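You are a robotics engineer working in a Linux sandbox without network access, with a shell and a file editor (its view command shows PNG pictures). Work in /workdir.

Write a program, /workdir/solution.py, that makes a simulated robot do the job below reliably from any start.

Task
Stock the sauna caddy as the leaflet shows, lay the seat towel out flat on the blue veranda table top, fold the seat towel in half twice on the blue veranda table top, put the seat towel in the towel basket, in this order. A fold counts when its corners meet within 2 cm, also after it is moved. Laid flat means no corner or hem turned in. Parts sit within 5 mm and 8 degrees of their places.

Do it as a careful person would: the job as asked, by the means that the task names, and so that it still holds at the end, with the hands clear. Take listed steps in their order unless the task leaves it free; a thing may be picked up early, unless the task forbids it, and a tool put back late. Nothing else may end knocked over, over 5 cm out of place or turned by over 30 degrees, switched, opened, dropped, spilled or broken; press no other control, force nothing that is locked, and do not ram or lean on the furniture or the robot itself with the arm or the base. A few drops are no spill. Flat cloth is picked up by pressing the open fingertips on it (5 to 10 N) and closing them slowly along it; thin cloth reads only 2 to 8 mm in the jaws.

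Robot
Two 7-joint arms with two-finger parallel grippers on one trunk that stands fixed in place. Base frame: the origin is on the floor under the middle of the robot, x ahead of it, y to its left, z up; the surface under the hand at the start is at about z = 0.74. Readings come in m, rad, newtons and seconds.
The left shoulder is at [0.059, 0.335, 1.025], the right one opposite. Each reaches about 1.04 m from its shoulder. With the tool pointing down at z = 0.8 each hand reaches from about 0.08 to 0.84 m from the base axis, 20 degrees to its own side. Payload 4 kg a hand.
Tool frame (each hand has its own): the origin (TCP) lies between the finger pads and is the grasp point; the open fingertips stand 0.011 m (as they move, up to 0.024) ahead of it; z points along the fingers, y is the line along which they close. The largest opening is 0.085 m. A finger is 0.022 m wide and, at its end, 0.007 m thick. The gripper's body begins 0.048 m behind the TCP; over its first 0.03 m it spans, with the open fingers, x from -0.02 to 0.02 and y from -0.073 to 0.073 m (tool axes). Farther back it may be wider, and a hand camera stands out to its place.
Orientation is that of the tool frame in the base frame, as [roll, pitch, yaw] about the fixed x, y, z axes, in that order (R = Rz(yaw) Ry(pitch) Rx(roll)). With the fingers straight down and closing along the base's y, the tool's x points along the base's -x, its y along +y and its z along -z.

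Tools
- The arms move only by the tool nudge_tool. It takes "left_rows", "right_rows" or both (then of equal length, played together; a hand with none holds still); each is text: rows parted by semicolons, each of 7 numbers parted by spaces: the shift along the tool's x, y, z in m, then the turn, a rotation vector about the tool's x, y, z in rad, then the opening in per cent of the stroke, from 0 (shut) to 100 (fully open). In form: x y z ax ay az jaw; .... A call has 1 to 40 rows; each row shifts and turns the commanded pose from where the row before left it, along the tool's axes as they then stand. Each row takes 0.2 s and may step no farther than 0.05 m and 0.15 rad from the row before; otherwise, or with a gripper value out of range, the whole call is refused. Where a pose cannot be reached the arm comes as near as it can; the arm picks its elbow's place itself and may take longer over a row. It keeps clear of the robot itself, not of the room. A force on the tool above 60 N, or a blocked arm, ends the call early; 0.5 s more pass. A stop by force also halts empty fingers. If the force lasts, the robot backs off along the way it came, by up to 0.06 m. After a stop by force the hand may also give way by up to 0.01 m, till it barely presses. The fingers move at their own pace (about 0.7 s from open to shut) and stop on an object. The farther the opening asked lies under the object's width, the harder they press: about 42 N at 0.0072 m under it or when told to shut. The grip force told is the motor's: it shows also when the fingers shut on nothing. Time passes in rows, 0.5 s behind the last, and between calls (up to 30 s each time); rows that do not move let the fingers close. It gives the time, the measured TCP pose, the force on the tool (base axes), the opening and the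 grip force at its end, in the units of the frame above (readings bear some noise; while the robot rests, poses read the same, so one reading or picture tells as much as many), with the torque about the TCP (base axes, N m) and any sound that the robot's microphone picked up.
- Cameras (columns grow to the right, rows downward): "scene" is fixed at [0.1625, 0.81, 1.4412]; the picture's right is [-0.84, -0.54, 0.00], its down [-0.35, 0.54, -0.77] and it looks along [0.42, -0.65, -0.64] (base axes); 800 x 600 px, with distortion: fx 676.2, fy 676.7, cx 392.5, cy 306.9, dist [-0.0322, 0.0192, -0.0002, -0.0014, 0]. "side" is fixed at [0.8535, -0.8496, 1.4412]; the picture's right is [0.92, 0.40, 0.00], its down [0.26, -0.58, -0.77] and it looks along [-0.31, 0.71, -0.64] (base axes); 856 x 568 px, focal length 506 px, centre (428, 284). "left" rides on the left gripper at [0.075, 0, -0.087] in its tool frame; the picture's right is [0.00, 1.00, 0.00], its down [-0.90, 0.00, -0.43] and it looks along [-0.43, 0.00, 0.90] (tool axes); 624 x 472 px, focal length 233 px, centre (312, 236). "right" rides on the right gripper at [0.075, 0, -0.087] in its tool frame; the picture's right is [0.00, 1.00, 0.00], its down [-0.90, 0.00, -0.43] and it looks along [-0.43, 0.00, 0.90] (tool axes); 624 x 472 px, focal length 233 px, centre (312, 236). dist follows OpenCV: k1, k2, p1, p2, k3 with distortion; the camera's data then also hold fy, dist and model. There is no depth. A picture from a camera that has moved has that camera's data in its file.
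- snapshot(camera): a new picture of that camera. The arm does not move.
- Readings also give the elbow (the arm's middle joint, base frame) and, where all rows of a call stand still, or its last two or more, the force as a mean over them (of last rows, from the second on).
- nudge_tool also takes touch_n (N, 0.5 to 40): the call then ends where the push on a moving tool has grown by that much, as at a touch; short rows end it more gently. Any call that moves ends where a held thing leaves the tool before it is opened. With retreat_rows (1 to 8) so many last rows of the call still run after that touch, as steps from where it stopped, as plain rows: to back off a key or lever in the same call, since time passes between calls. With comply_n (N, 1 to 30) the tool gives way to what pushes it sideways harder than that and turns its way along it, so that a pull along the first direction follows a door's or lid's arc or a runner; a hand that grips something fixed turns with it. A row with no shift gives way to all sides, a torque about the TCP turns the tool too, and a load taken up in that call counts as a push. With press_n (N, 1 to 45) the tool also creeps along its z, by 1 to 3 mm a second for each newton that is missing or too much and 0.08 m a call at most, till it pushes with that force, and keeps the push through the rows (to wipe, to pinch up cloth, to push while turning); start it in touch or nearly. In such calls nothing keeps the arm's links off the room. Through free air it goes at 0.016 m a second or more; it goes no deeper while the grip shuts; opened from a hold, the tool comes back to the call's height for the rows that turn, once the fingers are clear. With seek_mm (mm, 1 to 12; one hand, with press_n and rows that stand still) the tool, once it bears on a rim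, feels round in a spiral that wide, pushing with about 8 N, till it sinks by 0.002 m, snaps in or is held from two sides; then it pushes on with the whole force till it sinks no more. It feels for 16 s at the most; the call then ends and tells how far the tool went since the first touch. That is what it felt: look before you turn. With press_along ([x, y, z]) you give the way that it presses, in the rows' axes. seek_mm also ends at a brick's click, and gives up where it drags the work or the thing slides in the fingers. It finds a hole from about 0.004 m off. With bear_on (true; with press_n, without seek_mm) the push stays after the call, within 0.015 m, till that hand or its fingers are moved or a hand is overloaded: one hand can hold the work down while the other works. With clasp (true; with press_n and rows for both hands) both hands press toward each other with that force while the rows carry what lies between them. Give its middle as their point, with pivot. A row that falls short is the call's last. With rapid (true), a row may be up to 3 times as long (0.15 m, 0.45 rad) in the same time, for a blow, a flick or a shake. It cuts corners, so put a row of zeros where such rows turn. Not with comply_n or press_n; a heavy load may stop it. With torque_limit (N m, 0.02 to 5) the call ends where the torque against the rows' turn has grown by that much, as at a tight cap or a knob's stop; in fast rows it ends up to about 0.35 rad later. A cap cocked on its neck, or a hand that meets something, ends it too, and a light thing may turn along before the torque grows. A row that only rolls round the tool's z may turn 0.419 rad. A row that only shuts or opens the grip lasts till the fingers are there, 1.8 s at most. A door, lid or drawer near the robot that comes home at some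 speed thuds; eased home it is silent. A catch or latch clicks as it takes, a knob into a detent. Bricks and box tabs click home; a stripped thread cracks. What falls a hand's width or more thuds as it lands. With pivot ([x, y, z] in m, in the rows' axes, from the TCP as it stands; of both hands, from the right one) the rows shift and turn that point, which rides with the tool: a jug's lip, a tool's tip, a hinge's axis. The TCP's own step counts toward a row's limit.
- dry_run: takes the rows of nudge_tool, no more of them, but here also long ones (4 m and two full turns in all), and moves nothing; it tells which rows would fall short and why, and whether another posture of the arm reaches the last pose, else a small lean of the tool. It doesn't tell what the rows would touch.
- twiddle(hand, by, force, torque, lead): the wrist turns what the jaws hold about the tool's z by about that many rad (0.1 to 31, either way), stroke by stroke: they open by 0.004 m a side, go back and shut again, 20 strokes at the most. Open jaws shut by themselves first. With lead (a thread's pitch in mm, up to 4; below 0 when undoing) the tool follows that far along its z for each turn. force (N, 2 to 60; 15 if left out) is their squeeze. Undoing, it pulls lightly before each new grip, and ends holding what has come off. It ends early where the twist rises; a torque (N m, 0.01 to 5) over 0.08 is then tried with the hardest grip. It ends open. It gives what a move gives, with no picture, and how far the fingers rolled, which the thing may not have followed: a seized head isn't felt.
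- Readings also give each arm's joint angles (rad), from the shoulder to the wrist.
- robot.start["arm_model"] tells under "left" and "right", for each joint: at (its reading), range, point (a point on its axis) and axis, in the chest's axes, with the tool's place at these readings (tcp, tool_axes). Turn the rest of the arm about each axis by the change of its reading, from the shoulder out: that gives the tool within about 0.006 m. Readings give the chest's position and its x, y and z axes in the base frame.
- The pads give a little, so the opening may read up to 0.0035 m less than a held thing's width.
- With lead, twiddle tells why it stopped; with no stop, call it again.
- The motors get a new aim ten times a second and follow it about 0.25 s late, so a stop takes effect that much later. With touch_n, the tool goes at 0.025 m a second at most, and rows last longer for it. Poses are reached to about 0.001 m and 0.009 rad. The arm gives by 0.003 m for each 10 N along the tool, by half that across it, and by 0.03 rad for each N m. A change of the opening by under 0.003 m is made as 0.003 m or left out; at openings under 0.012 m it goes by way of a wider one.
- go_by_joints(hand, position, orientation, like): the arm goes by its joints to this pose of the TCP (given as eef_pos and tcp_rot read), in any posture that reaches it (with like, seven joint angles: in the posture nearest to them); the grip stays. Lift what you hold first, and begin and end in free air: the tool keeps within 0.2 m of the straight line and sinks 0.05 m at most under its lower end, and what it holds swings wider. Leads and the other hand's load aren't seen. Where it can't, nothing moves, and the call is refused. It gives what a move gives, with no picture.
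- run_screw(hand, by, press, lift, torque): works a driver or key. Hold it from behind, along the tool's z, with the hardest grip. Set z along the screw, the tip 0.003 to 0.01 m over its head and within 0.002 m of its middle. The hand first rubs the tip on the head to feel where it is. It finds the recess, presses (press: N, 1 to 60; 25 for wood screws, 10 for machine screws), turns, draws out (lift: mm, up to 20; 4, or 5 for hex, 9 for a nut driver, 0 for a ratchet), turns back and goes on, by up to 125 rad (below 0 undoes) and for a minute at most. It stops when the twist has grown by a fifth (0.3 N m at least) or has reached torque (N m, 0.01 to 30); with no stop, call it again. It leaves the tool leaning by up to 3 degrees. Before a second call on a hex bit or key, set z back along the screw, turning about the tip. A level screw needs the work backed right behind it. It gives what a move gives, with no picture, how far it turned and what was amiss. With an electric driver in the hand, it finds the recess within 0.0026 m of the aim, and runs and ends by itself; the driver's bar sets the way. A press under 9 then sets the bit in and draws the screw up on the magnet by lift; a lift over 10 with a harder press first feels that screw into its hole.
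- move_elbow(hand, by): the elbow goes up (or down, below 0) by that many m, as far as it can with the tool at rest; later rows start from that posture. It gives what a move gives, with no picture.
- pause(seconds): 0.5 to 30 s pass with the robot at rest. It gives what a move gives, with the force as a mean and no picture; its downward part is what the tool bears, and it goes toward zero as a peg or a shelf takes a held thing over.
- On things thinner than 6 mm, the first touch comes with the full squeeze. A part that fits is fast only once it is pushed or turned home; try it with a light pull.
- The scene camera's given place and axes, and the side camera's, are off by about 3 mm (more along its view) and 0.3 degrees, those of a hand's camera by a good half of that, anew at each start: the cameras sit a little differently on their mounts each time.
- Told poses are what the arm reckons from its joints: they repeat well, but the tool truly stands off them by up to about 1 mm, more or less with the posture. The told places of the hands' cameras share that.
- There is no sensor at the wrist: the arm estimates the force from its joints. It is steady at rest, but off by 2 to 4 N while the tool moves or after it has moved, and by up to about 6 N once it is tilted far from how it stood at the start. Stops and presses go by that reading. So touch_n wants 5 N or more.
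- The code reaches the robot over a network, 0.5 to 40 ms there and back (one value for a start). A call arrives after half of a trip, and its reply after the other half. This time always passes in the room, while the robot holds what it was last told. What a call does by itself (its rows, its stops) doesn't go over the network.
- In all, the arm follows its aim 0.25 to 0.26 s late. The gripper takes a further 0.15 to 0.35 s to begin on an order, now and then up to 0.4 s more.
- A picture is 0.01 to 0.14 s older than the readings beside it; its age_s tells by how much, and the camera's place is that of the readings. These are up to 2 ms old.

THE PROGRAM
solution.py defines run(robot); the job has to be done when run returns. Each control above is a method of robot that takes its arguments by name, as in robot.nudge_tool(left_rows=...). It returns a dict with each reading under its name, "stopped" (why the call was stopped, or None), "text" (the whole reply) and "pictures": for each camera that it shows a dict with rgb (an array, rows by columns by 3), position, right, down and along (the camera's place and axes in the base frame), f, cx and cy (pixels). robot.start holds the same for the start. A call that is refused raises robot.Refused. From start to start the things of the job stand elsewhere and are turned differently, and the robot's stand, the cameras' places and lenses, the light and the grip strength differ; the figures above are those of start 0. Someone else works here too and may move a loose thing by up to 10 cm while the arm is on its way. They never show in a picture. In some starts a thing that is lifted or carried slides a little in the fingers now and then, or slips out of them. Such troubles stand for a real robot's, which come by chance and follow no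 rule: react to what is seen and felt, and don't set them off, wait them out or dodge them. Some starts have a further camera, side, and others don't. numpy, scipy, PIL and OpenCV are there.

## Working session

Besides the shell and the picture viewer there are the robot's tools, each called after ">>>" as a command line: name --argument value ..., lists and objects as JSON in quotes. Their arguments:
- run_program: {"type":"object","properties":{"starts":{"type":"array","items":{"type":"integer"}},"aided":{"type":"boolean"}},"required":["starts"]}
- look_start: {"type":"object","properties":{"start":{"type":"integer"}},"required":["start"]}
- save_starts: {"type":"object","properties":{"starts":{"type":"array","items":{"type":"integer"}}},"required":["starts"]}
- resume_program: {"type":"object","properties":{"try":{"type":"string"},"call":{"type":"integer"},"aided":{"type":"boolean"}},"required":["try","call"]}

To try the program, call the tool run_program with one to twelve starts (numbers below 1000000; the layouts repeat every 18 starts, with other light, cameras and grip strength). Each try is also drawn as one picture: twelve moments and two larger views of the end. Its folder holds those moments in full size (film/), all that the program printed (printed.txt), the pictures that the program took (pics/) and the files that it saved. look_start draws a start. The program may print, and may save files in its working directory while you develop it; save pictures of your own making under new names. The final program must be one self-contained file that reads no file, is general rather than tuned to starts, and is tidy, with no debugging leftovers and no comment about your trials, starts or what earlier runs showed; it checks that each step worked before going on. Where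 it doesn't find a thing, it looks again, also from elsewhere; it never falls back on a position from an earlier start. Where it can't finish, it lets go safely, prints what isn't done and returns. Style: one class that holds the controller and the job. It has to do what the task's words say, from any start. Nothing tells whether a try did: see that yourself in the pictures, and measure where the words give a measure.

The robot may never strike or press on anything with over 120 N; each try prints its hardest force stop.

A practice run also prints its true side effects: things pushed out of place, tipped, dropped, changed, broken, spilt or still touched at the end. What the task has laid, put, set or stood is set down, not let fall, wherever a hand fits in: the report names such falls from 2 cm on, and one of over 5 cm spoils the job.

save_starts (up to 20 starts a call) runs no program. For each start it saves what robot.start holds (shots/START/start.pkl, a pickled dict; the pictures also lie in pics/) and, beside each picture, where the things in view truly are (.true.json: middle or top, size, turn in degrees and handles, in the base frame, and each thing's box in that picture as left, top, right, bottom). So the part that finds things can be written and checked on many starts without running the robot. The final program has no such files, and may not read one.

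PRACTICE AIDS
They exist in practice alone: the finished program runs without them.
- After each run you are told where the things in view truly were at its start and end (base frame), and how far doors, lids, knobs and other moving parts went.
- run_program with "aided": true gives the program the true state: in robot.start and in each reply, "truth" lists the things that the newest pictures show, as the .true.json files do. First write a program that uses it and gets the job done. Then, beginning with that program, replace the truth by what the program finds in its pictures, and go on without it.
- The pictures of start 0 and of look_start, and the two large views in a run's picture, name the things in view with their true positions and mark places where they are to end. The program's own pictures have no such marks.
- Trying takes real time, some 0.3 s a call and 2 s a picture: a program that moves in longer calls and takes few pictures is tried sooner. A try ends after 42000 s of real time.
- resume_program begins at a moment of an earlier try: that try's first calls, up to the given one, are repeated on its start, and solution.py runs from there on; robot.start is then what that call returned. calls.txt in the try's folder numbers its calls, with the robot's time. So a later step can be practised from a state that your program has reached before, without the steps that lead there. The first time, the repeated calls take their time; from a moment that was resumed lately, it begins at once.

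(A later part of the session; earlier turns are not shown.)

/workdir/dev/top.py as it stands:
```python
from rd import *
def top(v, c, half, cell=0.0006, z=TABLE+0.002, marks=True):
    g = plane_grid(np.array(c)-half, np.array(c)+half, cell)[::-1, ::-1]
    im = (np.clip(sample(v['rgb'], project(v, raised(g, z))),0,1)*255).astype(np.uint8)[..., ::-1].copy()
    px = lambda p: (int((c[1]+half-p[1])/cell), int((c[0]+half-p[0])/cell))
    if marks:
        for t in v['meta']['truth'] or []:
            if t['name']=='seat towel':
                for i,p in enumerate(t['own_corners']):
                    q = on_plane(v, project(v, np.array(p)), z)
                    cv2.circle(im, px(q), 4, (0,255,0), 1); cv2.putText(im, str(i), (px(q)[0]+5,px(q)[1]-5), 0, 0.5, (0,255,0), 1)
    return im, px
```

```bash
cd /workdir/dev; cat whole.py part.py f2.py devjob.py res.py; cat ../solution.py
```

```text
"""whole job with logs"""
from ex import *
import os
class W(R):
    LIMIT = 4200
    ROUNDS = 16; LANDING = 0.04; DEPTH = 0.046; SWEEP1 = ((0.012, 0.01), (0.046, 0.016)); SWEEP2 = ((0.004, 0.014), (0.004, 0.05)); SKEW = 0.008; OVER1 = 0.0; ASIDE = 0.011; OVER2 = -0.004; DIAG = 0.77
    def inspect(s, tag, corners):
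        c = s.true_corners(tag)
        if tag != 'flat':
            d = cdist(c, c) + np.eye(4)
            s.note('==', tag, spread(c) if tag == 'quarter' else np.sort(np.round(1000 * d.min(1)))[::2])
        s.note('AT', tag, s.robot.n)
    def pinch(s, *a, **k):
        ok = super().pinch(*a, **k); s.save(); return ok
    def finish(s):
        s.look_down('right', s.basket[:2], 0.95); s.park('right'); c = s.true_corners('stowed'); t = s.truth()
        way = unit(c.mean(0)[:2] - t['centre'][:2])
        s.note('== stowed', spread(c), 'dir', round(np.degrees(wrap(bearing(way) - s.basket[2] + bearing(TOWEL)))), 'centre', np.round(1000 * within(s.basket, t['centre'][:2])))
def main(j):
    j.home('right')
    ok = j.stock_caddy(); j.note('STOCKED', ok)
    j.park('left')
    if ok and j.find_site():
        done = j.tend_towel()
        if done: j.finish()
        print('done', done)
run = guard(main, W)
"""the towel stage from a resumed state"""
from whole import *
def main(j):
    k = counter(); v = VARIANTS[k % len(VARIANTS)]
    j.restore(v.get('FROM', '012_start11')); j.__dict__.update(v); j.note('VAR', v)
    if j.tend_towel(v['STAGE']): j.finish()
VARIANTS = [dict(STAGE=SMOOTHED, ROUNDS=3)]
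run = guard(main, W)
"""fold 2 experiments"""
from whole import *
class F(W):
    def pinch2(s, hand, pose, way, gather):
        """way: inward. The inner finger pins while the outer one gathers; then the inner one closes in, off the cloth."""
        s.go(hand, pose._replace(z=pose.z - 0.006), touch_n=6)
        gaps = np.linspace(pose.gap, 0.0, 1 + round(pose.gap / 0.0056))
        late = np.r_[gaps[0], gaps[:-1]]
        sag = np.abs(tool_axes(pose)[2, 1:]) @ [late / 2, [tip_reach(gap) for gap in late]]
        shut = pose.gap - late
        after = np.maximum(shut - gather, 0)
        levels = s.tool(hand)[0][2] - 0.0035 + 0.8 * (sag - sag[0]) + np.interp(after, (0, 0.005), (0, s.UNPIN))
        places = pose[:2] + np.outer(shut - 2 * after, way) / 2 + np.outer(np.arange(len(gaps)) % 2, 0.001 * heading(pose.yaw))
        path = [Pose(*place, z, *pose[3:6], gap) for place, z, gap in zip(places, levels, gaps)]
        if s.WATCH:
            for k in range(0, len(path), 3):
                s.go(hand, *path[k:k + 3], rest=1); s.peek(hand)
        else: s.go(hand, *path, rest=3)
        s.note('shut', s.width(hand), s.state[hand + '_ft_force'])
        s.go(hand, *[path[-1]._replace(z=path[-1].z + rise) for rise in np.geomspace(0.0015, 0.02, 9)], rest=1)
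        s.note('eased', s.width(hand)); s.peek(hand)
    def fold_second(s, corners):
        moving, goal = edges(corners, heading(-np.pi / 2))
        way = unit(goal.mean(0) - moving.mean(0)); hand = s.HAND
        edge, end = inset(moving, s.INSET), inset(goal, s.INSET) + s.ASIDE * leftward(way) + s.OVER2 * way
        depth = s.DEPTH; gap = depth + 0.012; grip = s.GRIP; flap = np.linalg.norm(end - edge) / 2 - grip
        yaw = s.nearest_yaw(hand, (edge + end) / 2, way)
        at = lambda share, along, lift, tilt, gap=0.0: s.leaning(hand, edge + share * (end - edge) + along * way, lift, yaw, gap, tilt * way)
        lead = lambda *points, **o: s.go(hand, *[at(*p) for p in points], **o)
        s.park(*SIDE)
        if hand == 'right': s.go('left', Pose(0.3, 0.62, 1.12, 1.1))
        lead(*((0, depth - gap / 2, lift, 0.05, gap) for lift in (0.12, 0.025)), rest=1)
        s.pinch2(hand, at(0, depth - gap / 2, 0.0, 0.05, gap), way, 0.012 + s.GATHER)
        s.true_corners('pinched')
        if s.width(hand) > 0.009 and not s.ANYWAY: return s.drop(hand)
        lead(*((0.5, -flap * np.cos(swing), 0.85 * flap * np.sin(swing), s.LEAN * min(1.0, max(0.0, swing - s.FROM0) / 1.1)) for swing in np.arange(0.5, 2.4, 0.3)), pace=0.03, rest=1)
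        s.true_corners('arc')
        lead((1, -grip - 0.012, 0.035, s.LEAN), (1, -grip, s.DOWN, s.LEAN), pace=0.015, rest=1)
        s.true_corners('down'); s.peek(hand); s.note('w', s.width(hand))
        for ahead, lift, g in s.OPEN:
            lead((1, ahead - grip, lift, s.LEAN, g), pace=0.012, rest=2); s.peek(hand)
        lead((1, ahead - grip, 0.1, 0.0, g), rest=1); s.peek(hand)
        s.true_corners('left')
        for ins, diag, stamp in s.IRON:
            s.iron({hand: (inset(goal, ins), unit(way - diag * leftward(way)))}, stamp=stamp); s.true_corners('ironed')
        s.park(*SIDE)
def main(j):
    k = counter(); v = VARIANTS[k % len(VARIANTS)]
    j.restore('012_start11'); j.__dict__.update(BASE); j.__dict__.update(v); j.note('VAR', v)
    half = j.lies_as(j.see_towel(j.site + (-0.08, 0.0), 1.13), (TOWEL[0], TOWEL[1] / 2), 0.03, 0.04); j.true_corners('half')
    j.fold_second(half)
    j.lies_as(j.see_towel(j.site + (-0.08, -0.1), 1.0), np.array(TOWEL) / 2, 0.03, 0.04); j.note('== quarter', spread(j.true_corners('quarter')), 'at', j.robot.n)
BASE = dict(HAND='right', INSET=0.075, DEPTH=0.056, GRIP=0.042, GATHER=0.033, UNPIN=0.005, WATCH=False, ANYWAY=False, LEAN=-0.6, FROM0=0.5, DOWN=0.012,
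            OPEN=[(0.0, 0.012, 0.028), (0.04, 0.03, 0.028)], IRON=[], ASIDE=0.008, OVER2=0.0)
VARIANTS = [dict(DEPTH=0.044, GATHER=0.1, INSET=0.055, ANYWAY=True, GRIP=0.04)]
run = guard(main, F)
import sys, pickle, time, json, traceback
sys.path.insert(0, '/workdir/dev')
from core import *
import core
np.set_printoptions(suppress=True, linewidth=200, precision=4)
NAMES = {'first can': 'berry cordial can', 'second can': 'berry cordial can', 'green bottle': 'green scent bottle', 'brown bottle': 'brown scent bottle',
         'grey bottle': 'grey scent bottle', 'balm pot': 'foot balm pot', 'soap': 'round yellow soap', 'brush': 'round bath brush'}

def watchdog(limit):
    """Ends a practice try that takes too long."""
    import threading, os, signal, faulthandler
    def late(*a): raise TimeoutError('watchdog')
    try:
        signal.signal(signal.SIGALRM, late); signal.alarm(int(limit))
    except ValueError:
        pass
    t = threading.Timer(limit + 120, lambda: os._exit(3)); t.daemon = True; t.start()

class Spy:
    """Logs every call of the robot."""
    def __init__(s, robot):
        s._r = robot; s.start = robot.start; s.Refused = robot.Refused; s.n = 0; s.truth = robot.start.get('truth'); s.t = robot.start.get('t', 0)
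        s.f = open('log.txt', 'w', buffering=1); s.t0 = time.time()
    def __getattr__(s, name):
        fn = getattr(s._r, name)
        def call(**kw):
            r = fn(**kw); s.n += 1
            if r.get('truth') and (name == 'snapshot' or not s.truth): s.truth = r['truth']
            s.t = r.get('t', s.t)
            if r.get('stopped') and 'as much as was asked' not in r['stopped']: print(f'  [{s.n}] STOP', r['stopped'][:200], file=s.f)
            for l in r['text'].split('\n'):
                if name != 'dry_run' and any(k in l for k in ('out of reach', 'sound', 'heard', 'thud', 'click')): print(f'  [{s.n}] !!', l[:200], file=s.f)
            return r
        return call

class Dev(SaunaJob):
    LIMIT = 3300
    def __init__(s, robot):
        s.views = []; watchdog(s.LIMIT)
        super().__init__(Spy(robot))
    def note(s, *a):
        print(f'[{s.robot.n} v{len(s.views) - 1} t{s.robot.t:.0f} r{time.time() - s.robot.t0:.0f}]', *a, file=s.robot.f)
    def look(s, hand):
        v = super().look(hand)
        s.views.append(dict(hand=hand, tool=v['tool'], gap=s.width(hand), truth=s.robot.truth, mount=s.mount[hand].copy(), n=s.robot.n, goal=dict(s.goal),
                            tools={h: s.tool(h) for h in SIDE}, by=sys._getframe(1).f_code.co_name))
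        v['index'] = len(s.views) - 1; s.save()
        return v
    def save(s):
        pickle.dump(s.views, open('views.pkl', 'wb'))
    def things(s, name):
        return [t for t in s.robot.truth if t['name'] == name] if s.robot.truth else []
"""set a job up for a resumed try"""
from devjob import *
import re
class R(Dev):
    DEPTH=0.002; INSET=0.012; GAP=0.04; ROUNDS=6; FOLD_GAP=0.04
    def restore(s, run):
        log = open(f'/workdir/runs/{run}/log.txt').read(); f = lambda t: np.array(t.split(), float)
        m = re.findall(r'calibrated \[(.*?)\] \S+ \[(.*?)\]', log)[-1]
        s.caddy = f(m[0]); s.mount['left'] = f(m[1]) / 1000
        s.leaflet = f(re.findall(r'leaflet \[(.*?)\]', log)[-1]); s.basket = f(re.findall(r'basket \[(.*?)\]', log)[-1])
        s.front = float(re.findall(r'front ([\d.]+)', log)[-1]); s.site = f(re.findall(r'site \[(.*?)\]', log)[-1])
        s.stocked = list(PARTS)
        s.note('calibrated', s.caddy, 1, s.mount['left'] * 1000); s.note('leaflet', s.leaflet); s.note('front', s.front, 'basket', s.basket); s.note('site', s.site); s.note('STOCKED')
        for h in SIDE:
            s.goal[h] = s.goal[h]._replace(yaw=s.wrist_yaw(h, s.goal[h], s.goal[h].yaw)[0])
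    def truth(s):
        return (s.things('seat towel') or [None])[0]
    def tell(s, tag):
        t = s.truth()
        if t: s.note('T', tag, 'open', t['lies_open'], 'top', t['top_z'], t['own_corners'])
    def true_corners(s, tag=None):
        s.robot.snapshot(camera='scene')
        c = np.array(s.truth()['own_corners'])
        if tag: s.note('C', tag, np.round((c - (0, 0, 0.741)) * 1000).astype(int).tolist(), s.truth()['top_z'])
        return c
    def peek(s, *hands):
        for h in hands: s.look(h)
    def side(s, place, way=(0.0, 1.0), hand='right', lean=0.55, lift=0.05):
        way = np.array(way); old = s.goal[hand]
        yaw = s.wrist_yaw(hand, place, bearing(way))[0]
        s.go(hand, s.leaning(hand, place, 0.13, yaw, STROKE), s.leaning(hand, place, lift, yaw, STROKE, lean * way), rest=2); s.look(hand)
        s.go(hand, s.leaning(hand, place, 0.13, yaw, STROKE))
    def scene(s):
        s.robot.snapshot(camera='scene')
def guard(fn, cls=R):
    def run(robot):
        j = cls(robot)
        try: fn(j)
        except Exception: j.note(traceback.format_exc())
        finally: j.save()
    return run
import sys; sys.path.insert(0, '/workdir/dev')
from f2 import run
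```

```bash
cd /workdir/dev
cat story.py rounds.py ex.py; python story.py 056 2>&1 | cut -c1-420; nproc; free -g | head -2
```

```text
"""one line per step of a whole try"""
import sys, re, glob
for pat in sys.argv[1:]:
  for d in sorted(glob.glob('/workdir/runs/'+pat), key=lambda d:(d[:17],int(d.split('start')[1]))):
    out=[]; 
    for l in open(d+'/log.txt'):
        if m:=re.search(r'v(\d+) .* T round open (\S+)',l): out.append(f'v{m[1]}:{m[2]}')
        elif m:=re.search(r'STEP (\w+)',l): out.append(m[1].upper() if m[1]!='spread' else '')
        elif m:=re.search(r'\] hems (\[\]|\[\()',l): out.append('heap' if m[1]=='[]' else 'hem')
        elif 'T kite' in l: out.append('k')
        elif m:=re.search(r'span (\d\.\d\d)',l): out.append(m[1])
        elif 'no room' in l: out.append('#') if out[-1]!='#' else 0
        elif 'held thing left' in l: out.append('SLIP')
        elif 'STOP' in l: out.append('STOP')
        elif 'out of reach' in l: out.append('R')
        elif 'hung False' in l: out.append('lost')
        elif m:=re.search(r'== (\w+) (\d+)',l): out.append(f'<{m[2]}>')
        elif 'Traceback' in l: out.append('CRASH')
        elif 'SETBACK' in l: out.append('setback')
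        if m:=re.search(r' r(\d+)\]',l): t=m[1]
    print(d.split('/')[-1],f'r{t}',' '.join(o for o in out if o))
"""top views of the logged towel states: rounds.py cols size run[:first-last] ..."""
from top import *
import re
cols,size=int(sys.argv[1]),int(sys.argv[2]); ims=[]
for a in sys.argv[3:]:
    d,_,span=a.partition(':'); r=Run(d); log=open(r.d+'/log.txt').read(); row=[]
    lo,hi=map(int,span.split('-')) if span else (0,999)
    for i in re.findall(r'v(\d+) .* T round',log)[1:]:
        if lo<=int(i)<=hi and int(i)<len(r.meta):
            v=r.view(int(i)); t=[t for t in v['meta']['truth'] if t['name']=='seat towel']
            if not t: continue
            half=0.27
            im,px=top(v,np.array(t[0]['centre'][:2]),half,2*half/size)
            cv2.putText(im,f"{d.split('start')[1]} v{i} {t[0]['lies_open']}",(3,15),0,0.5,(0,255,255),1); row.append(im)
    ims+=row
mont(ims,'/workdir/v/a.png',cols,size,size)
from res import *
def counter():
    f = '/workdir/dev/count.txt'; k = int(open(f).read()); open(f, 'w').write(str(k + 1)); return k
def squeeze(j, poses, final, depth=0.0035, drift=(0.0, 0.0), touch=True):
    """press and close to a final gap"""
    closing = {}
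    for hand, pose in poses.items():
        if touch: j.go(hand, pose._replace(z=pose.z - 0.008), touch_n=6)
        level = j.tool(hand)[0][2] - depth if touch else pose.z
        gaps = np.linspace(pose.gap, final, 2 + int((pose.gap - final) / 0.0055))
        sag = np.array([tip_reach(g) for g in gaps]); levels = level + 0.85 * np.r_[0, sag[:-1] - sag[0]]
        shut = np.r_[0, pose.gap - gaps[:-1]]
        closing[hand] = [pose._replace(x=pose.x + 0.001 * (k % 2) + drift[0] * d, y=pose.y + drift[1] * d, z=z, gap=gap) for k, (z, gap, d) in enumerate(zip(levels, gaps, shut))]
    j.move(closing, rest=3)
    j.note('squeeze', round(final, 3), [(j.width(h), j.state[h + '_ft_force'][2]) for h in poses])
    return {h: p[-1] for h, p in closing.items()}
def ease(j, last, top=0.02):
    j.move({h: [p._replace(z=p.z + rise) for rise in np.geomspace(0.0015, top, 9)] for h, p in last.items()}, rest=1)
    j.note('eased', [j.width(h) for h in last])
def pressed(j, poses, final, force=7, drift=0.0):
    """touch, then close under a steady push"""
    for hand, pose in poses.items(): j.go(hand, pose._replace(z=pose.z - 0.008), touch_n=6)
    gap = next(iter(poses.values())).gap
    gaps = np.r_[np.linspace(gap, final, 2 + int((gap - final) / 0.007)), final, final]
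    j.state = j.robot.nudge_tool(**{h + '_rows': '; '.join(f'{0.001 * (-1) ** k} 0 0 0 0 0 {100 * g / STROKE:.1f}' for k, g in enumerate(gaps)) for h in poses}, press_n=force)
    j.note('pressed', final, [(j.width(h), j.state[h + '_ft_force'][2]) for h in poses])
    for h in poses: j.resync(h); j.goal[h] = j.goal[h]._replace(gap=final)
    return {h: j.goal[h] for h in poses}
def leaned(j, hold, gap, lean):
    """hands at a hold, leaning toward -y about the fingertips"""
    out = {}
    for h, p in j.hands_at(hold, gap).items():
        q = p._replace(roll=lean * np.sign(np.cos(p.yaw))); shift = tip_reach(gap) * (tool_axes(p)[:, 2] - tool_axes(q)[:, 2])
        out[h] = Pose(*(q[:3] + shift + (gap / 2 + 0.007) * abs(np.sin(lean)) * UP), *q[3:])
    return out
def along(j, steps, **k):
    P = [leaned(j, *s) for s in steps]; j.hold = steps[-1][0]
    return j.move({h: [p[h] for p in P] for h in SIDE}, **k)
def tilted_at(j, hold, gap, tilt):
    """hands at a hold with the fingers pointing a little along the horizontal vector tilt (its length is the angle)"""
    out = {}
    for h, p in j.hands_at(hold, gap).items():
        a = np.linalg.norm(tilt); axes = Rotation.from_rotvec(np.cross(-UP, raised(tilt, 0.0))).as_matrix() @ tool_axes(p)
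        yaw, pitch, roll = Rotation.from_matrix(axes * [-1, 1, -1]).as_euler('ZYX')
        low = lambda A: np.abs(A[2, :2]) @ (0.011, gap / 2 + 0.007)
        shift = tip_reach(gap) * (tool_axes(p)[:, 2] - axes[:, 2]) + (low(axes) - low(tool_axes(p))) * UP
        out[h] = Pose(*(p[:3] + shift), p.yaw + wrap(yaw - p.yaw), -pitch, roll, gap)
    return out
def path(j, steps, **k):
    P = [tilted_at(j, *s) for s in steps]; j.hold = steps[-1][0]
    return j.move({h: [p[h] for p in P] for h in SIDE}, **k)
def spread(c):
    return int(1000 * cdist(c, c).max())
def quarter(j, tag):
    corners = j.lies_as(j.see_towel(j.site, 1.0), np.array(TOWEL) / 2, 0.06, 0.07); j.note('==', tag, spread(j.true_corners(tag))); return corners
def edge_pinch(j, a, b, inward, d, tilt, inset=0.014, beyond=0.012, depth=0.0035):
    """a: right end, b: left end"""
    way = unit(b - a); gap = d + beyond; mid = (d - beyond) / 2 * inward
    grip = hold_between(*raised([b - inset * way + mid, a + inset * way + mid], 0.0))
    j.note('twist', j.choose_twist([grip], gap), j.twist)
    def pinch(poses, press=True):
        tilted = tilted_at(j, grip, gap, tilt * inward)
        j.move({h: [p._replace(z=p.z + 0.02)] for h, p in tilted.items()}); j.peek('right')
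        last = squeeze(j, tilted, d / 2, depth, drift=inward / 2); j.peek('right')
        last = squeeze(j, last, 0.0, drift=inward / 2, touch=False); j.true_corners('p2')
        ease(j, last); j.peek(*SIDE)
        return True
    j.pinch = pinch
    j.pinch_pair(grip, gap)
    j.hold = shifted(j.hold, gap / 2 * inward)
def tip_pose(j, hand, place, lift, yaw, gap, tilt):
    """fingertips' middle over place, lowest point at lift, fingers pointing along the horizontal vector tilt"""
    up = tool_axes(Pose(0, 0, 0, yaw)); axes = Rotation.from_rotvec(np.cross(-UP, raised(np.array(tilt, float), 0.0))).as_matrix() @ up
    y, pitch, roll = Rotation.from_matrix(axes * [-1, 1, -1]).as_euler('ZYX')
    tips = raised(place, TABLE + lift + np.abs(axes[2, :2]) @ (0.011, gap / 2 + 0.007))
    return Pose(*(tips - tip_reach(gap) * axes[:, 2]), yaw + wrap(y - yaw), -pitch, roll, gap)
def sides(j):
    c = j.lies_as(j.see_towel(j.site, 1.05), (TOWEL[1], TOWEL[0] / 2), 0.03, 0.04); j.true_corners('half')
    return [sorted(side, key=lambda p: p[0]) for side in np.split(c[np.argsort(c[:, 1])], 2)]
def line(ends, depth, lift, inset=0.016):
    way = unit(ends[1] - ends[0]); off = depth * leftward(way)
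    return hold_between(*raised([ends[0] + inset * way + off, ends[1] - inset * way + off], lift))
2
               total        used        free      shared  buff/cache   available
Mem:               3           0           3           0           0           3
```

```bash
cd /workdir/dev; python story.py '056*' 2>&1 | cut -c1-420; grep -h "STOCKED" ../runs/056*/log.txt | head -12 | tr '\n' ' '
```

```text
056_start0 r2684 v42:0.27 heap R k 0.31 k 0.41 v50:0.55 hem v55:0.96 hem v60:0.96 SMOOTH v61:0.99 hem v66:0.96 SMOOTH v67:0.98 FIRST v72:0.51 SECOND v75:0.5 SECOND v78:0.48 hem v83:0.5 hem v88:0.46 hem v93:0.46 heap k 0.28 k 0.25 k 0.32 v103:0.41 heap k 0.26 k 0.25 k 0.37 v113:0.6 hem v118:0.85 hem
056_start1 r1186 v42:0.27 heap R k 0.37 v48:0.42 hem v53:0.8 hem SLIP v56:0.78 hem v61:0.84 hem v64:0.84 hem v69:1.0 SMOOTH v70:1.0 hem v75:0.98 SMOOTH v76:0.98 hem SLIP v79:0.99 SMOOTH v80:1.0 hem v85:0.99 SMOOTH v86:0.99 hem v91:0.97 SMOOTH v92:0.99 hem
056_start2 r1285 v42:0.27 heap k 0.40 v48:0.47 hem v53:0.86 hem v58:0.99 SMOOTH v59:0.99 FIRST v64:0.51 SECOND v67:0.47 hem v72:0.51 hem v77:0.52 hem v82:0.97 SMOOTH v83:0.99 FIRST v88:0.5 SECOND v93:0.26 <20> TURN v95:0.26 <20> STOW R <36>
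056_start3 r1856 v42:0.27 heap k 0.27 k SLIP 0.51 v48:0.25 heap k 0.50 v54:0.46 hem v59:0.83 hem v64:0.98 SMOOTH v66:0.99 FIRST v71:0.49 SECOND v76:0.28 heap k 0.50 v82:0.56 hem v87:0.96 SMOOTH v88:0.98 FIRST v93:0.5 hem v98:0.98 SMOOTH v99:0.99 FIRST v104:0.5 SECOND v109:0.27 <46> TURN
056_start4 r1350 v42:0.27 heap k 0.36 k 0.42 v50:0.52 hem v55:0.82 hem v60:0.87 hem v65:0.85 hem v70:0.89 hem v75:0.91 hem v80:0.99 SMOOTH v81:1.0 FIRST v86:0.51 SECOND v91:0.28 <35> TURN v93:0.28 <35> STOW R <33>
056_start5 r1232 v42:0.27 heap k 0.31 k 0.50 v50:0.54 hem v55:0.79 hem v60:0.98 SMOOTH v62:0.2 heap k 0.45 v68:0.55 hem v73:0.98 SMOOTH v74:0.97 FIRST v79:0.49 SECOND v84:0.27 <57> TURN v86:0.27 <57> STOW R <59>
056_start6 r831 v42:0.27 heap k 0.50 v48:0.5 hem v53:0.9 hem v58:0.98 SMOOTH v59:0.98 FIRST v64:0.5 SECOND v69:0.28 <40> TURN v71:0.28 <39> STOW R <33>
056_start7 r1929 v42:0.27 heap k 0.34 k 0.38 v50:0.52 hem v55:0.71 hem v60:0.71 hem v65:0.98 SMOOTH v66:0.99 heap k 0.43 v72:0.47 heap k 0.49 v78:0.49 hem v83:0.87 hem v88:0.83 hem v93:0.84 hem v98:0.91 hem v103:0.84 hem v108:0.9 hem v113:0.84 hem v118:0.83 hem
056_start10 r1251 v42:0.24 heap k 0.45 v48:0.44 hem v53:0.86 hem v56:0.89 hem v59:0.92 SMOOTH v60:0.94 hem v63:0.95 SMOOTH v64:0.95 FIRST v69:0.5 hem v74:0.51 hem v79:0.99 SMOOTH v80:1.0 FIRST v85:0.5 hem v90:0.97 SMOOTH v91:0.99 FIRST v96:0.5 SECOND
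056_start12 r1758 v42:0.27 heap k 0.48 v48:0.43 hem v53:0.95 SMOOTH v54:0.96 hem v59:0.96 SMOOTH v60:0.98 hem v65:0.99 SMOOTH v66:0.99 FIRST R lost v69:0.27 hem R v72:0.29 heap k 0.48 v78:0.41 heap k 0.45 v84:0.51 heap k 0.40 v90:0.44 hem v95:0.92 hem v100:0.99 SMOOTH v101:0.99 FIRST
056_start15 r2419 SLIP setback v48:0.27 heap R k 0.35 k 0.38 v56:0.45 heap k 0.40 v62:0.5 heap k SLIP v66:0.27 heap k v70:0.2 heap R k 0.42 v76:0.62 hem # k 0.50 v82:0.56 hem v87:0.77 hem v92:0.92 hem v97:0.82 hem v102:0.85 hem v107:0.84 hem v112:0.78 hem v117:0.75 hem v122:0.78 hem v127:0.77 hem
056_start16 r1309 v42:0.27 heap k 0.38 v48:0.36 hem v53:0.71 hem v58:0.9 hem v63:0.88 hem v68:0.85 hem v73:0.88 hem v78:0.84 hem v83:0.99 SMOOTH v84:1.0 FIRST v89:0.51 SECOND v92:0.5 SECOND v97:0.29 <49> TURN v99:0.29 <49> STOW R <40>
[140 v39 t191 r203] STOCKED True [139 v39 t184 r184] STOCKED True [138 v39 t198 r207] STOCKED True [138 v39 t188 r192] STOCKED True [158 v45 t230 r223] STOCKED True [139 v39 t186 r191] STOCKED True [140 v39 t191 r195] STOCKED True [139 v39 t213 r200] STOCKED True [140 v39 t204 r217] STOCKED True [140 v39 t186 r185] STOCKED True [139 v39 t187 r190] STOCKED True [138 v39 t198 r197] STOCKED True 
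```

```bash
cd /workdir/dev; python rounds.py 7 220 056_start4:50-80 056_start16:48-83 056_start7:83-118 056_start1:48-92
```

```text
(no output)
```

View /workdir/v/a.png

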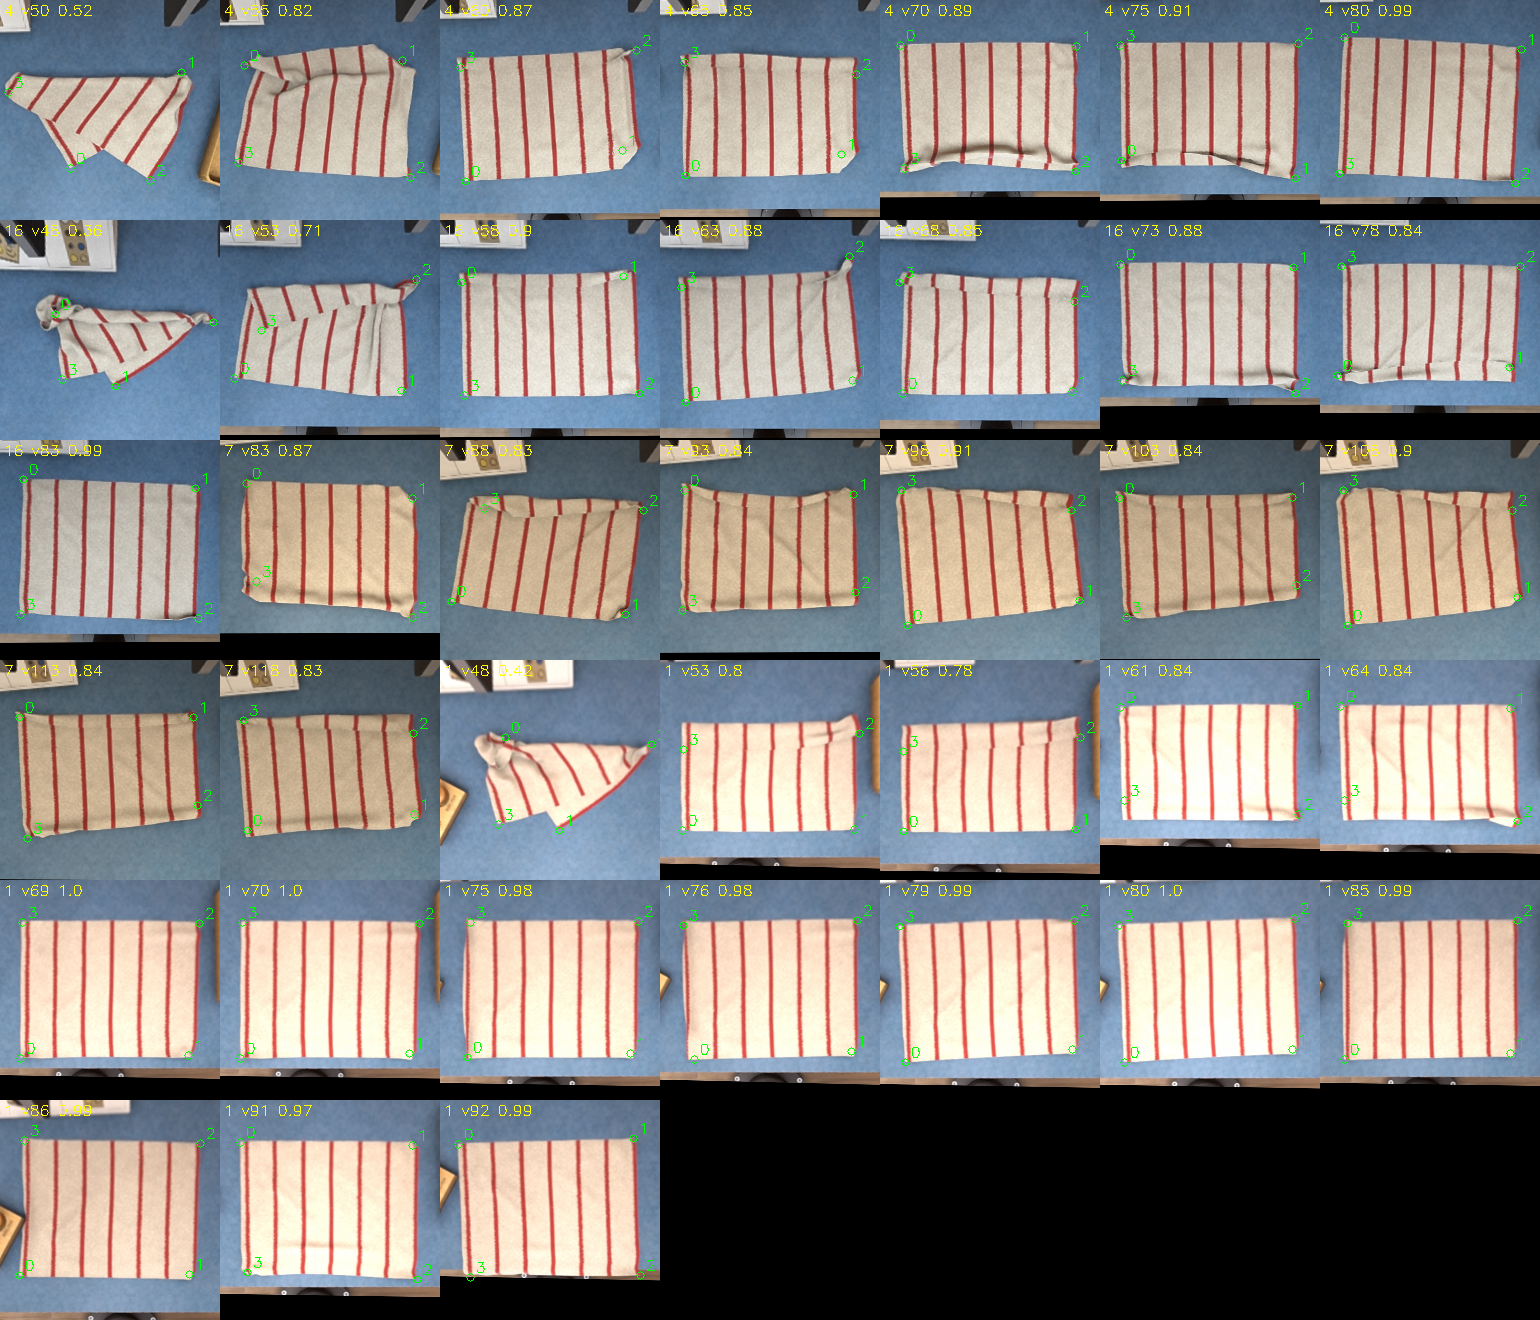

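```bash
cd /workdir/dev; cat > /tmp/sh.py <<'E'
import re,glob,sys,numpy as np
for d in sorted(glob.glob('/workdir/runs/'+sys.argv[1]), key=lambda d:int(d.split('start')[1])):
    L=open(d+'/log.txt').read().split('\n')
    for i,l in enumerate(L):
        m=re.search(r'v(\d+) .* T round open (\S+) top (\S+) (.*)',l)
        if m and float(m[2])>0.93:
            c=np.array(eval(m[4])); s=np.linalg.norm(np.roll(c,-1,0)[:,:2]-c[:,:2],axis=1)
            sh=[x for x in L[i+1:i+5] if 'sheet' in x]; st=[x for x in L[i+1:i+6] if 'STEP' in x]
            print(d.split('start')[1],'v'+m[1],m[2],m[3],np.round(1000*s).astype(int),np.round(1000*(c[:,2]-.741)).astype(int), sh[-1].split('sheet')[1] if sh else '', st[0].split('STEP')[1] if st else '')
E
python /tmp/sh.py '056*'
```

```text
0 v55 0.96 0.75 [419 331 386 285] [0 2 0 0]  [-7. -2.  1.  2.] stray 37.1 area 0.992  spread
0 v60 0.96 0.752 [425 324 384 287] [0 1 2 0]  [-4.  4. -4.  0.] stray 34.9 area 0.994  smooth
0 v61 0.99 0.748 [431 329 387 290] [0 0 0 0]  [2. 3. 1. 5.] stray 35.4 area 1.014  spread
0 v66 0.96 0.774 [427 330 421 303] [10 11  4 33]  [ 4. -2. -5.  4.] stray 6.8 area 1.009  smooth
0 v67 0.98 0.765 [431 331 429 326] [ 7  9  3 24]  [5. 5. 0. 2.] stray 4.2 area 1.026  first
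1 v69 1.0 0.755 [410 327 435 332] [9 0 0 1]  [10.  5.  0.  3.] stray 12.1 area 1.03  smooth
1 v70 1.0 0.749 [413 322 435 333] [7 0 0 1]  [10.  5.  2.  5.] stray 9.8 area 1.035  spread
1 v75 0.98 0.756 [400 326 413 332] [0 0 0 0]  [-0.  4. -5.  6.] stray 10.5 area 1.014  smooth
1 v76 0.98 0.756 [386 323 427 330] [0 0 0 0]  [-9.  4.  1.  6.] stray 11.0 area 1.014  spread
1 v79 0.99 0.752 [410 318 432 333] [0 0 0 0]  [-1. -0.  5.  6.] stray 10.6 area 1.019  smooth
1 v80 1.0 0.75 [415 322 433 335] [0 0 0 0]  [1. 2. 6. 7.] stray 10.4 area 1.031  spread
1 v85 0.99 0.757 [408 326 417 334] [0 0 0 1]  [-3.  5. -0.  6.] stray 9.2 area 1.018  smooth
1 v86 0.99 0.753 [417 323 433 333] [0 0 0 0]  [ 4.  6. -3.  5.] stray 16.1 area 1.022  spread
1 v91 0.97 0.751 [417 323 410 318] [ 3 10  8 10]  [ 9. -7. -1.  5.] stray 10.9 area 1.012  smooth
1 v92 0.99 0.756 [424 330 416 326] [ 3 15  8 -3]  [  2. -14.   8. -25.] stray 6.9 area 0.958  spread
2 v58 0.99 0.758 [421 328 432 329] [ 3 17  1  0]  [5. 1. 1. 3.] stray 7.7 area 1.021  smooth
2 v59 0.99 0.753 [424 333 433 331] [ 2 12  0  0]  [5. 1. 1. 2.] stray 7.8 area 1.021  first
2 v82 0.97 0.766 [427 317 422 331] [ 0 11 21  0]  [-7. -3.  6.  7.] stray 8.5 area 1.011  smooth
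2 v83 0.99 0.754 [429 326 430 331] [ 0 11  7  0]  [-0. -1.  6.  6.] stray 6.9 area 1.022  first
3 v64 0.98 0.754 [429 326 414 320] [ 9 13  0 13]  [ 5.  4. -0. -1.] stray 11.0 area 1.02  smooth
3 v66 0.99 0.753 [432 329 419 326] [ 8 12  0 12]  [3. 5. 2. 0.] stray 8.3 area 1.024  first
3 v87 0.96 0.759 [419 327 408 310] [ 0  0 15 12]  [-4. -4.  1.  5.] stray 11.3 area 1.001  smooth
3 v88 0.98 0.753 [427 330 415 317] [ 0  0 12  2]  [1. 2. 1. 1.] stray 8.5 area 1.013  first
3 v98 0.98 0.761 [415 325 414 323] [ 5 20  0  9]  [ 7.  6. -4. -0.] stray 12.6 area 1.014  smooth
3 v99 0.99 0.758 [423 331 421 328] [ 5 17  0  8]  [ 6.  5. -1.  4.] stray 6.2 area 1.025  first
4 v80 0.99 0.755 [431 328 428 331] [ 8  1 12  0]  [5. 5. 2. 0.] stray 4.3 area 1.023  smooth
4 v81 1.0 0.753 [432 329 430 334] [5 1 9 0]  [5. 5. 2. 1.] stray 3.5 area 1.024  first
5 v60 0.98 0.763 [431 326 421 326] [ 1  0 13 22]  [ 5.  5.  5. -1.] stray 10.4 area 1.022  smooth
5 v73 0.98 0.757 [413 310 423 333] [10  2 11 10]  [ 1.  2. -1.  1.] stray 10.6 area 1.011  smooth
5 v74 0.97 0.753 [415 313 428 334] [ 7  0 10 10]  [ 4.  3. -1.  1.] stray 8.7 area 1.018  first
6 v58 0.98 0.755 [428 329 423 331] [ 0  0  4 11]  [-3.  2.  2. -0.] stray 6.2 area 1.008  smooth
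6 v59 0.98 0.755 [430 330 426 334] [0 0 4 8]  [-2.  4.  2. -0.] stray 7.1 area 1.011  first
7 v65 0.98 0.758 [419 322 394 301] [ 5 14  7  0]  [ 2.  4. -5.  3.] stray 24.5 area 1.011  smooth
7 v66 0.99 0.755 [426 326 394 294] [ 5 11  7  0]  [4. 5. 1. 3.] stray 26.5 area 1.02  spread
10 v60 0.94 0.765 [427 329 398 329] [8 0 2 9]  [-24.   6.   3. -23.] stray 28.5 area 0.968  spread
10 v63 0.95 0.755 [426 328 414 323] [10  0  1  9]  [-8. -5. -6. -3.] stray 8.1 area 0.982  smooth
10 v64 0.95 0.755 [427 328 415 323] [8 0 0 9]  [-8. -5. -6. -4.] stray 8.5 area 0.982  first
10 v79 0.99 0.756 [419 321 416 332] [ 0 11 15  0]  [ 3.  4. -0.  7.] stray 9.6 area 1.025  smooth
10 v80 1.0 0.754 [426 328 424 332] [ 0 10 13  0]  [ 6.  5. -2.  6.] stray 6.3 area 1.029  first
10 v90 0.97 0.758 [411 331 415 333] [17  0  0 15]  [4. 3. 1. 3.] stray 8.9 area 1.021  smooth
10 v91 0.99 0.755 [426 330 421 337] [10  0  0 14]  [3. 6. 7. 3.] stray 7.3 area 1.034  first
12 v53 0.95 0.759 [400 306 403 325] [2 8 0 1]  [ -0.   7. -12.  -9.] stray 22.1 area 0.984  smooth
12 v54 0.96 0.755 [413 317 410 328] [0 8 0 0]  [-7. -4.  4.  3.] stray 16.6 area 1.0  spread
12 v59 0.96 0.76 [407 321 426 305] [19  8  6 12]  [  8.   1.  -2. -13.] stray 14.6 area 0.993  smooth
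12 v60 0.98 0.752 [416 333 428 324] [11  4  6 10]  [ 8.  1. -4. -1.] stray 9.0 area 1.009  spread
12 v65 0.99 0.754 [426 332 428 329] [ 0  0  0 13]  [1. 1. 5. 3.] stray 6.6 area 1.019  smooth
12 v66 0.99 0.751 [426 333 428 332] [0 0 0 9]  [1. 0. 5. 2.] stray 6.2 area 1.019  first
12 v100 0.99 0.758 [426 330 422 316] [ 3  6  0 16]  [-1.  6.  4. -2.] stray 8.1 area 1.017  smooth
12 v101 0.99 0.756 [427 332 425 321] [ 2  4  0 15]  [4. 3. 3. 2.] stray 6.6 area 1.023  first
16 v83 0.99 0.76 [418 309 430 331] [ 0 14 19  0]  [5. 2. 3. 2.] stray 11.6 area 1.019  smooth
16 v84 1.0 0.755 [425 327 431 333] [ 0 14 12  0]  [5. 0. 3. 4.] stray 4.8 area 1.024  first
```

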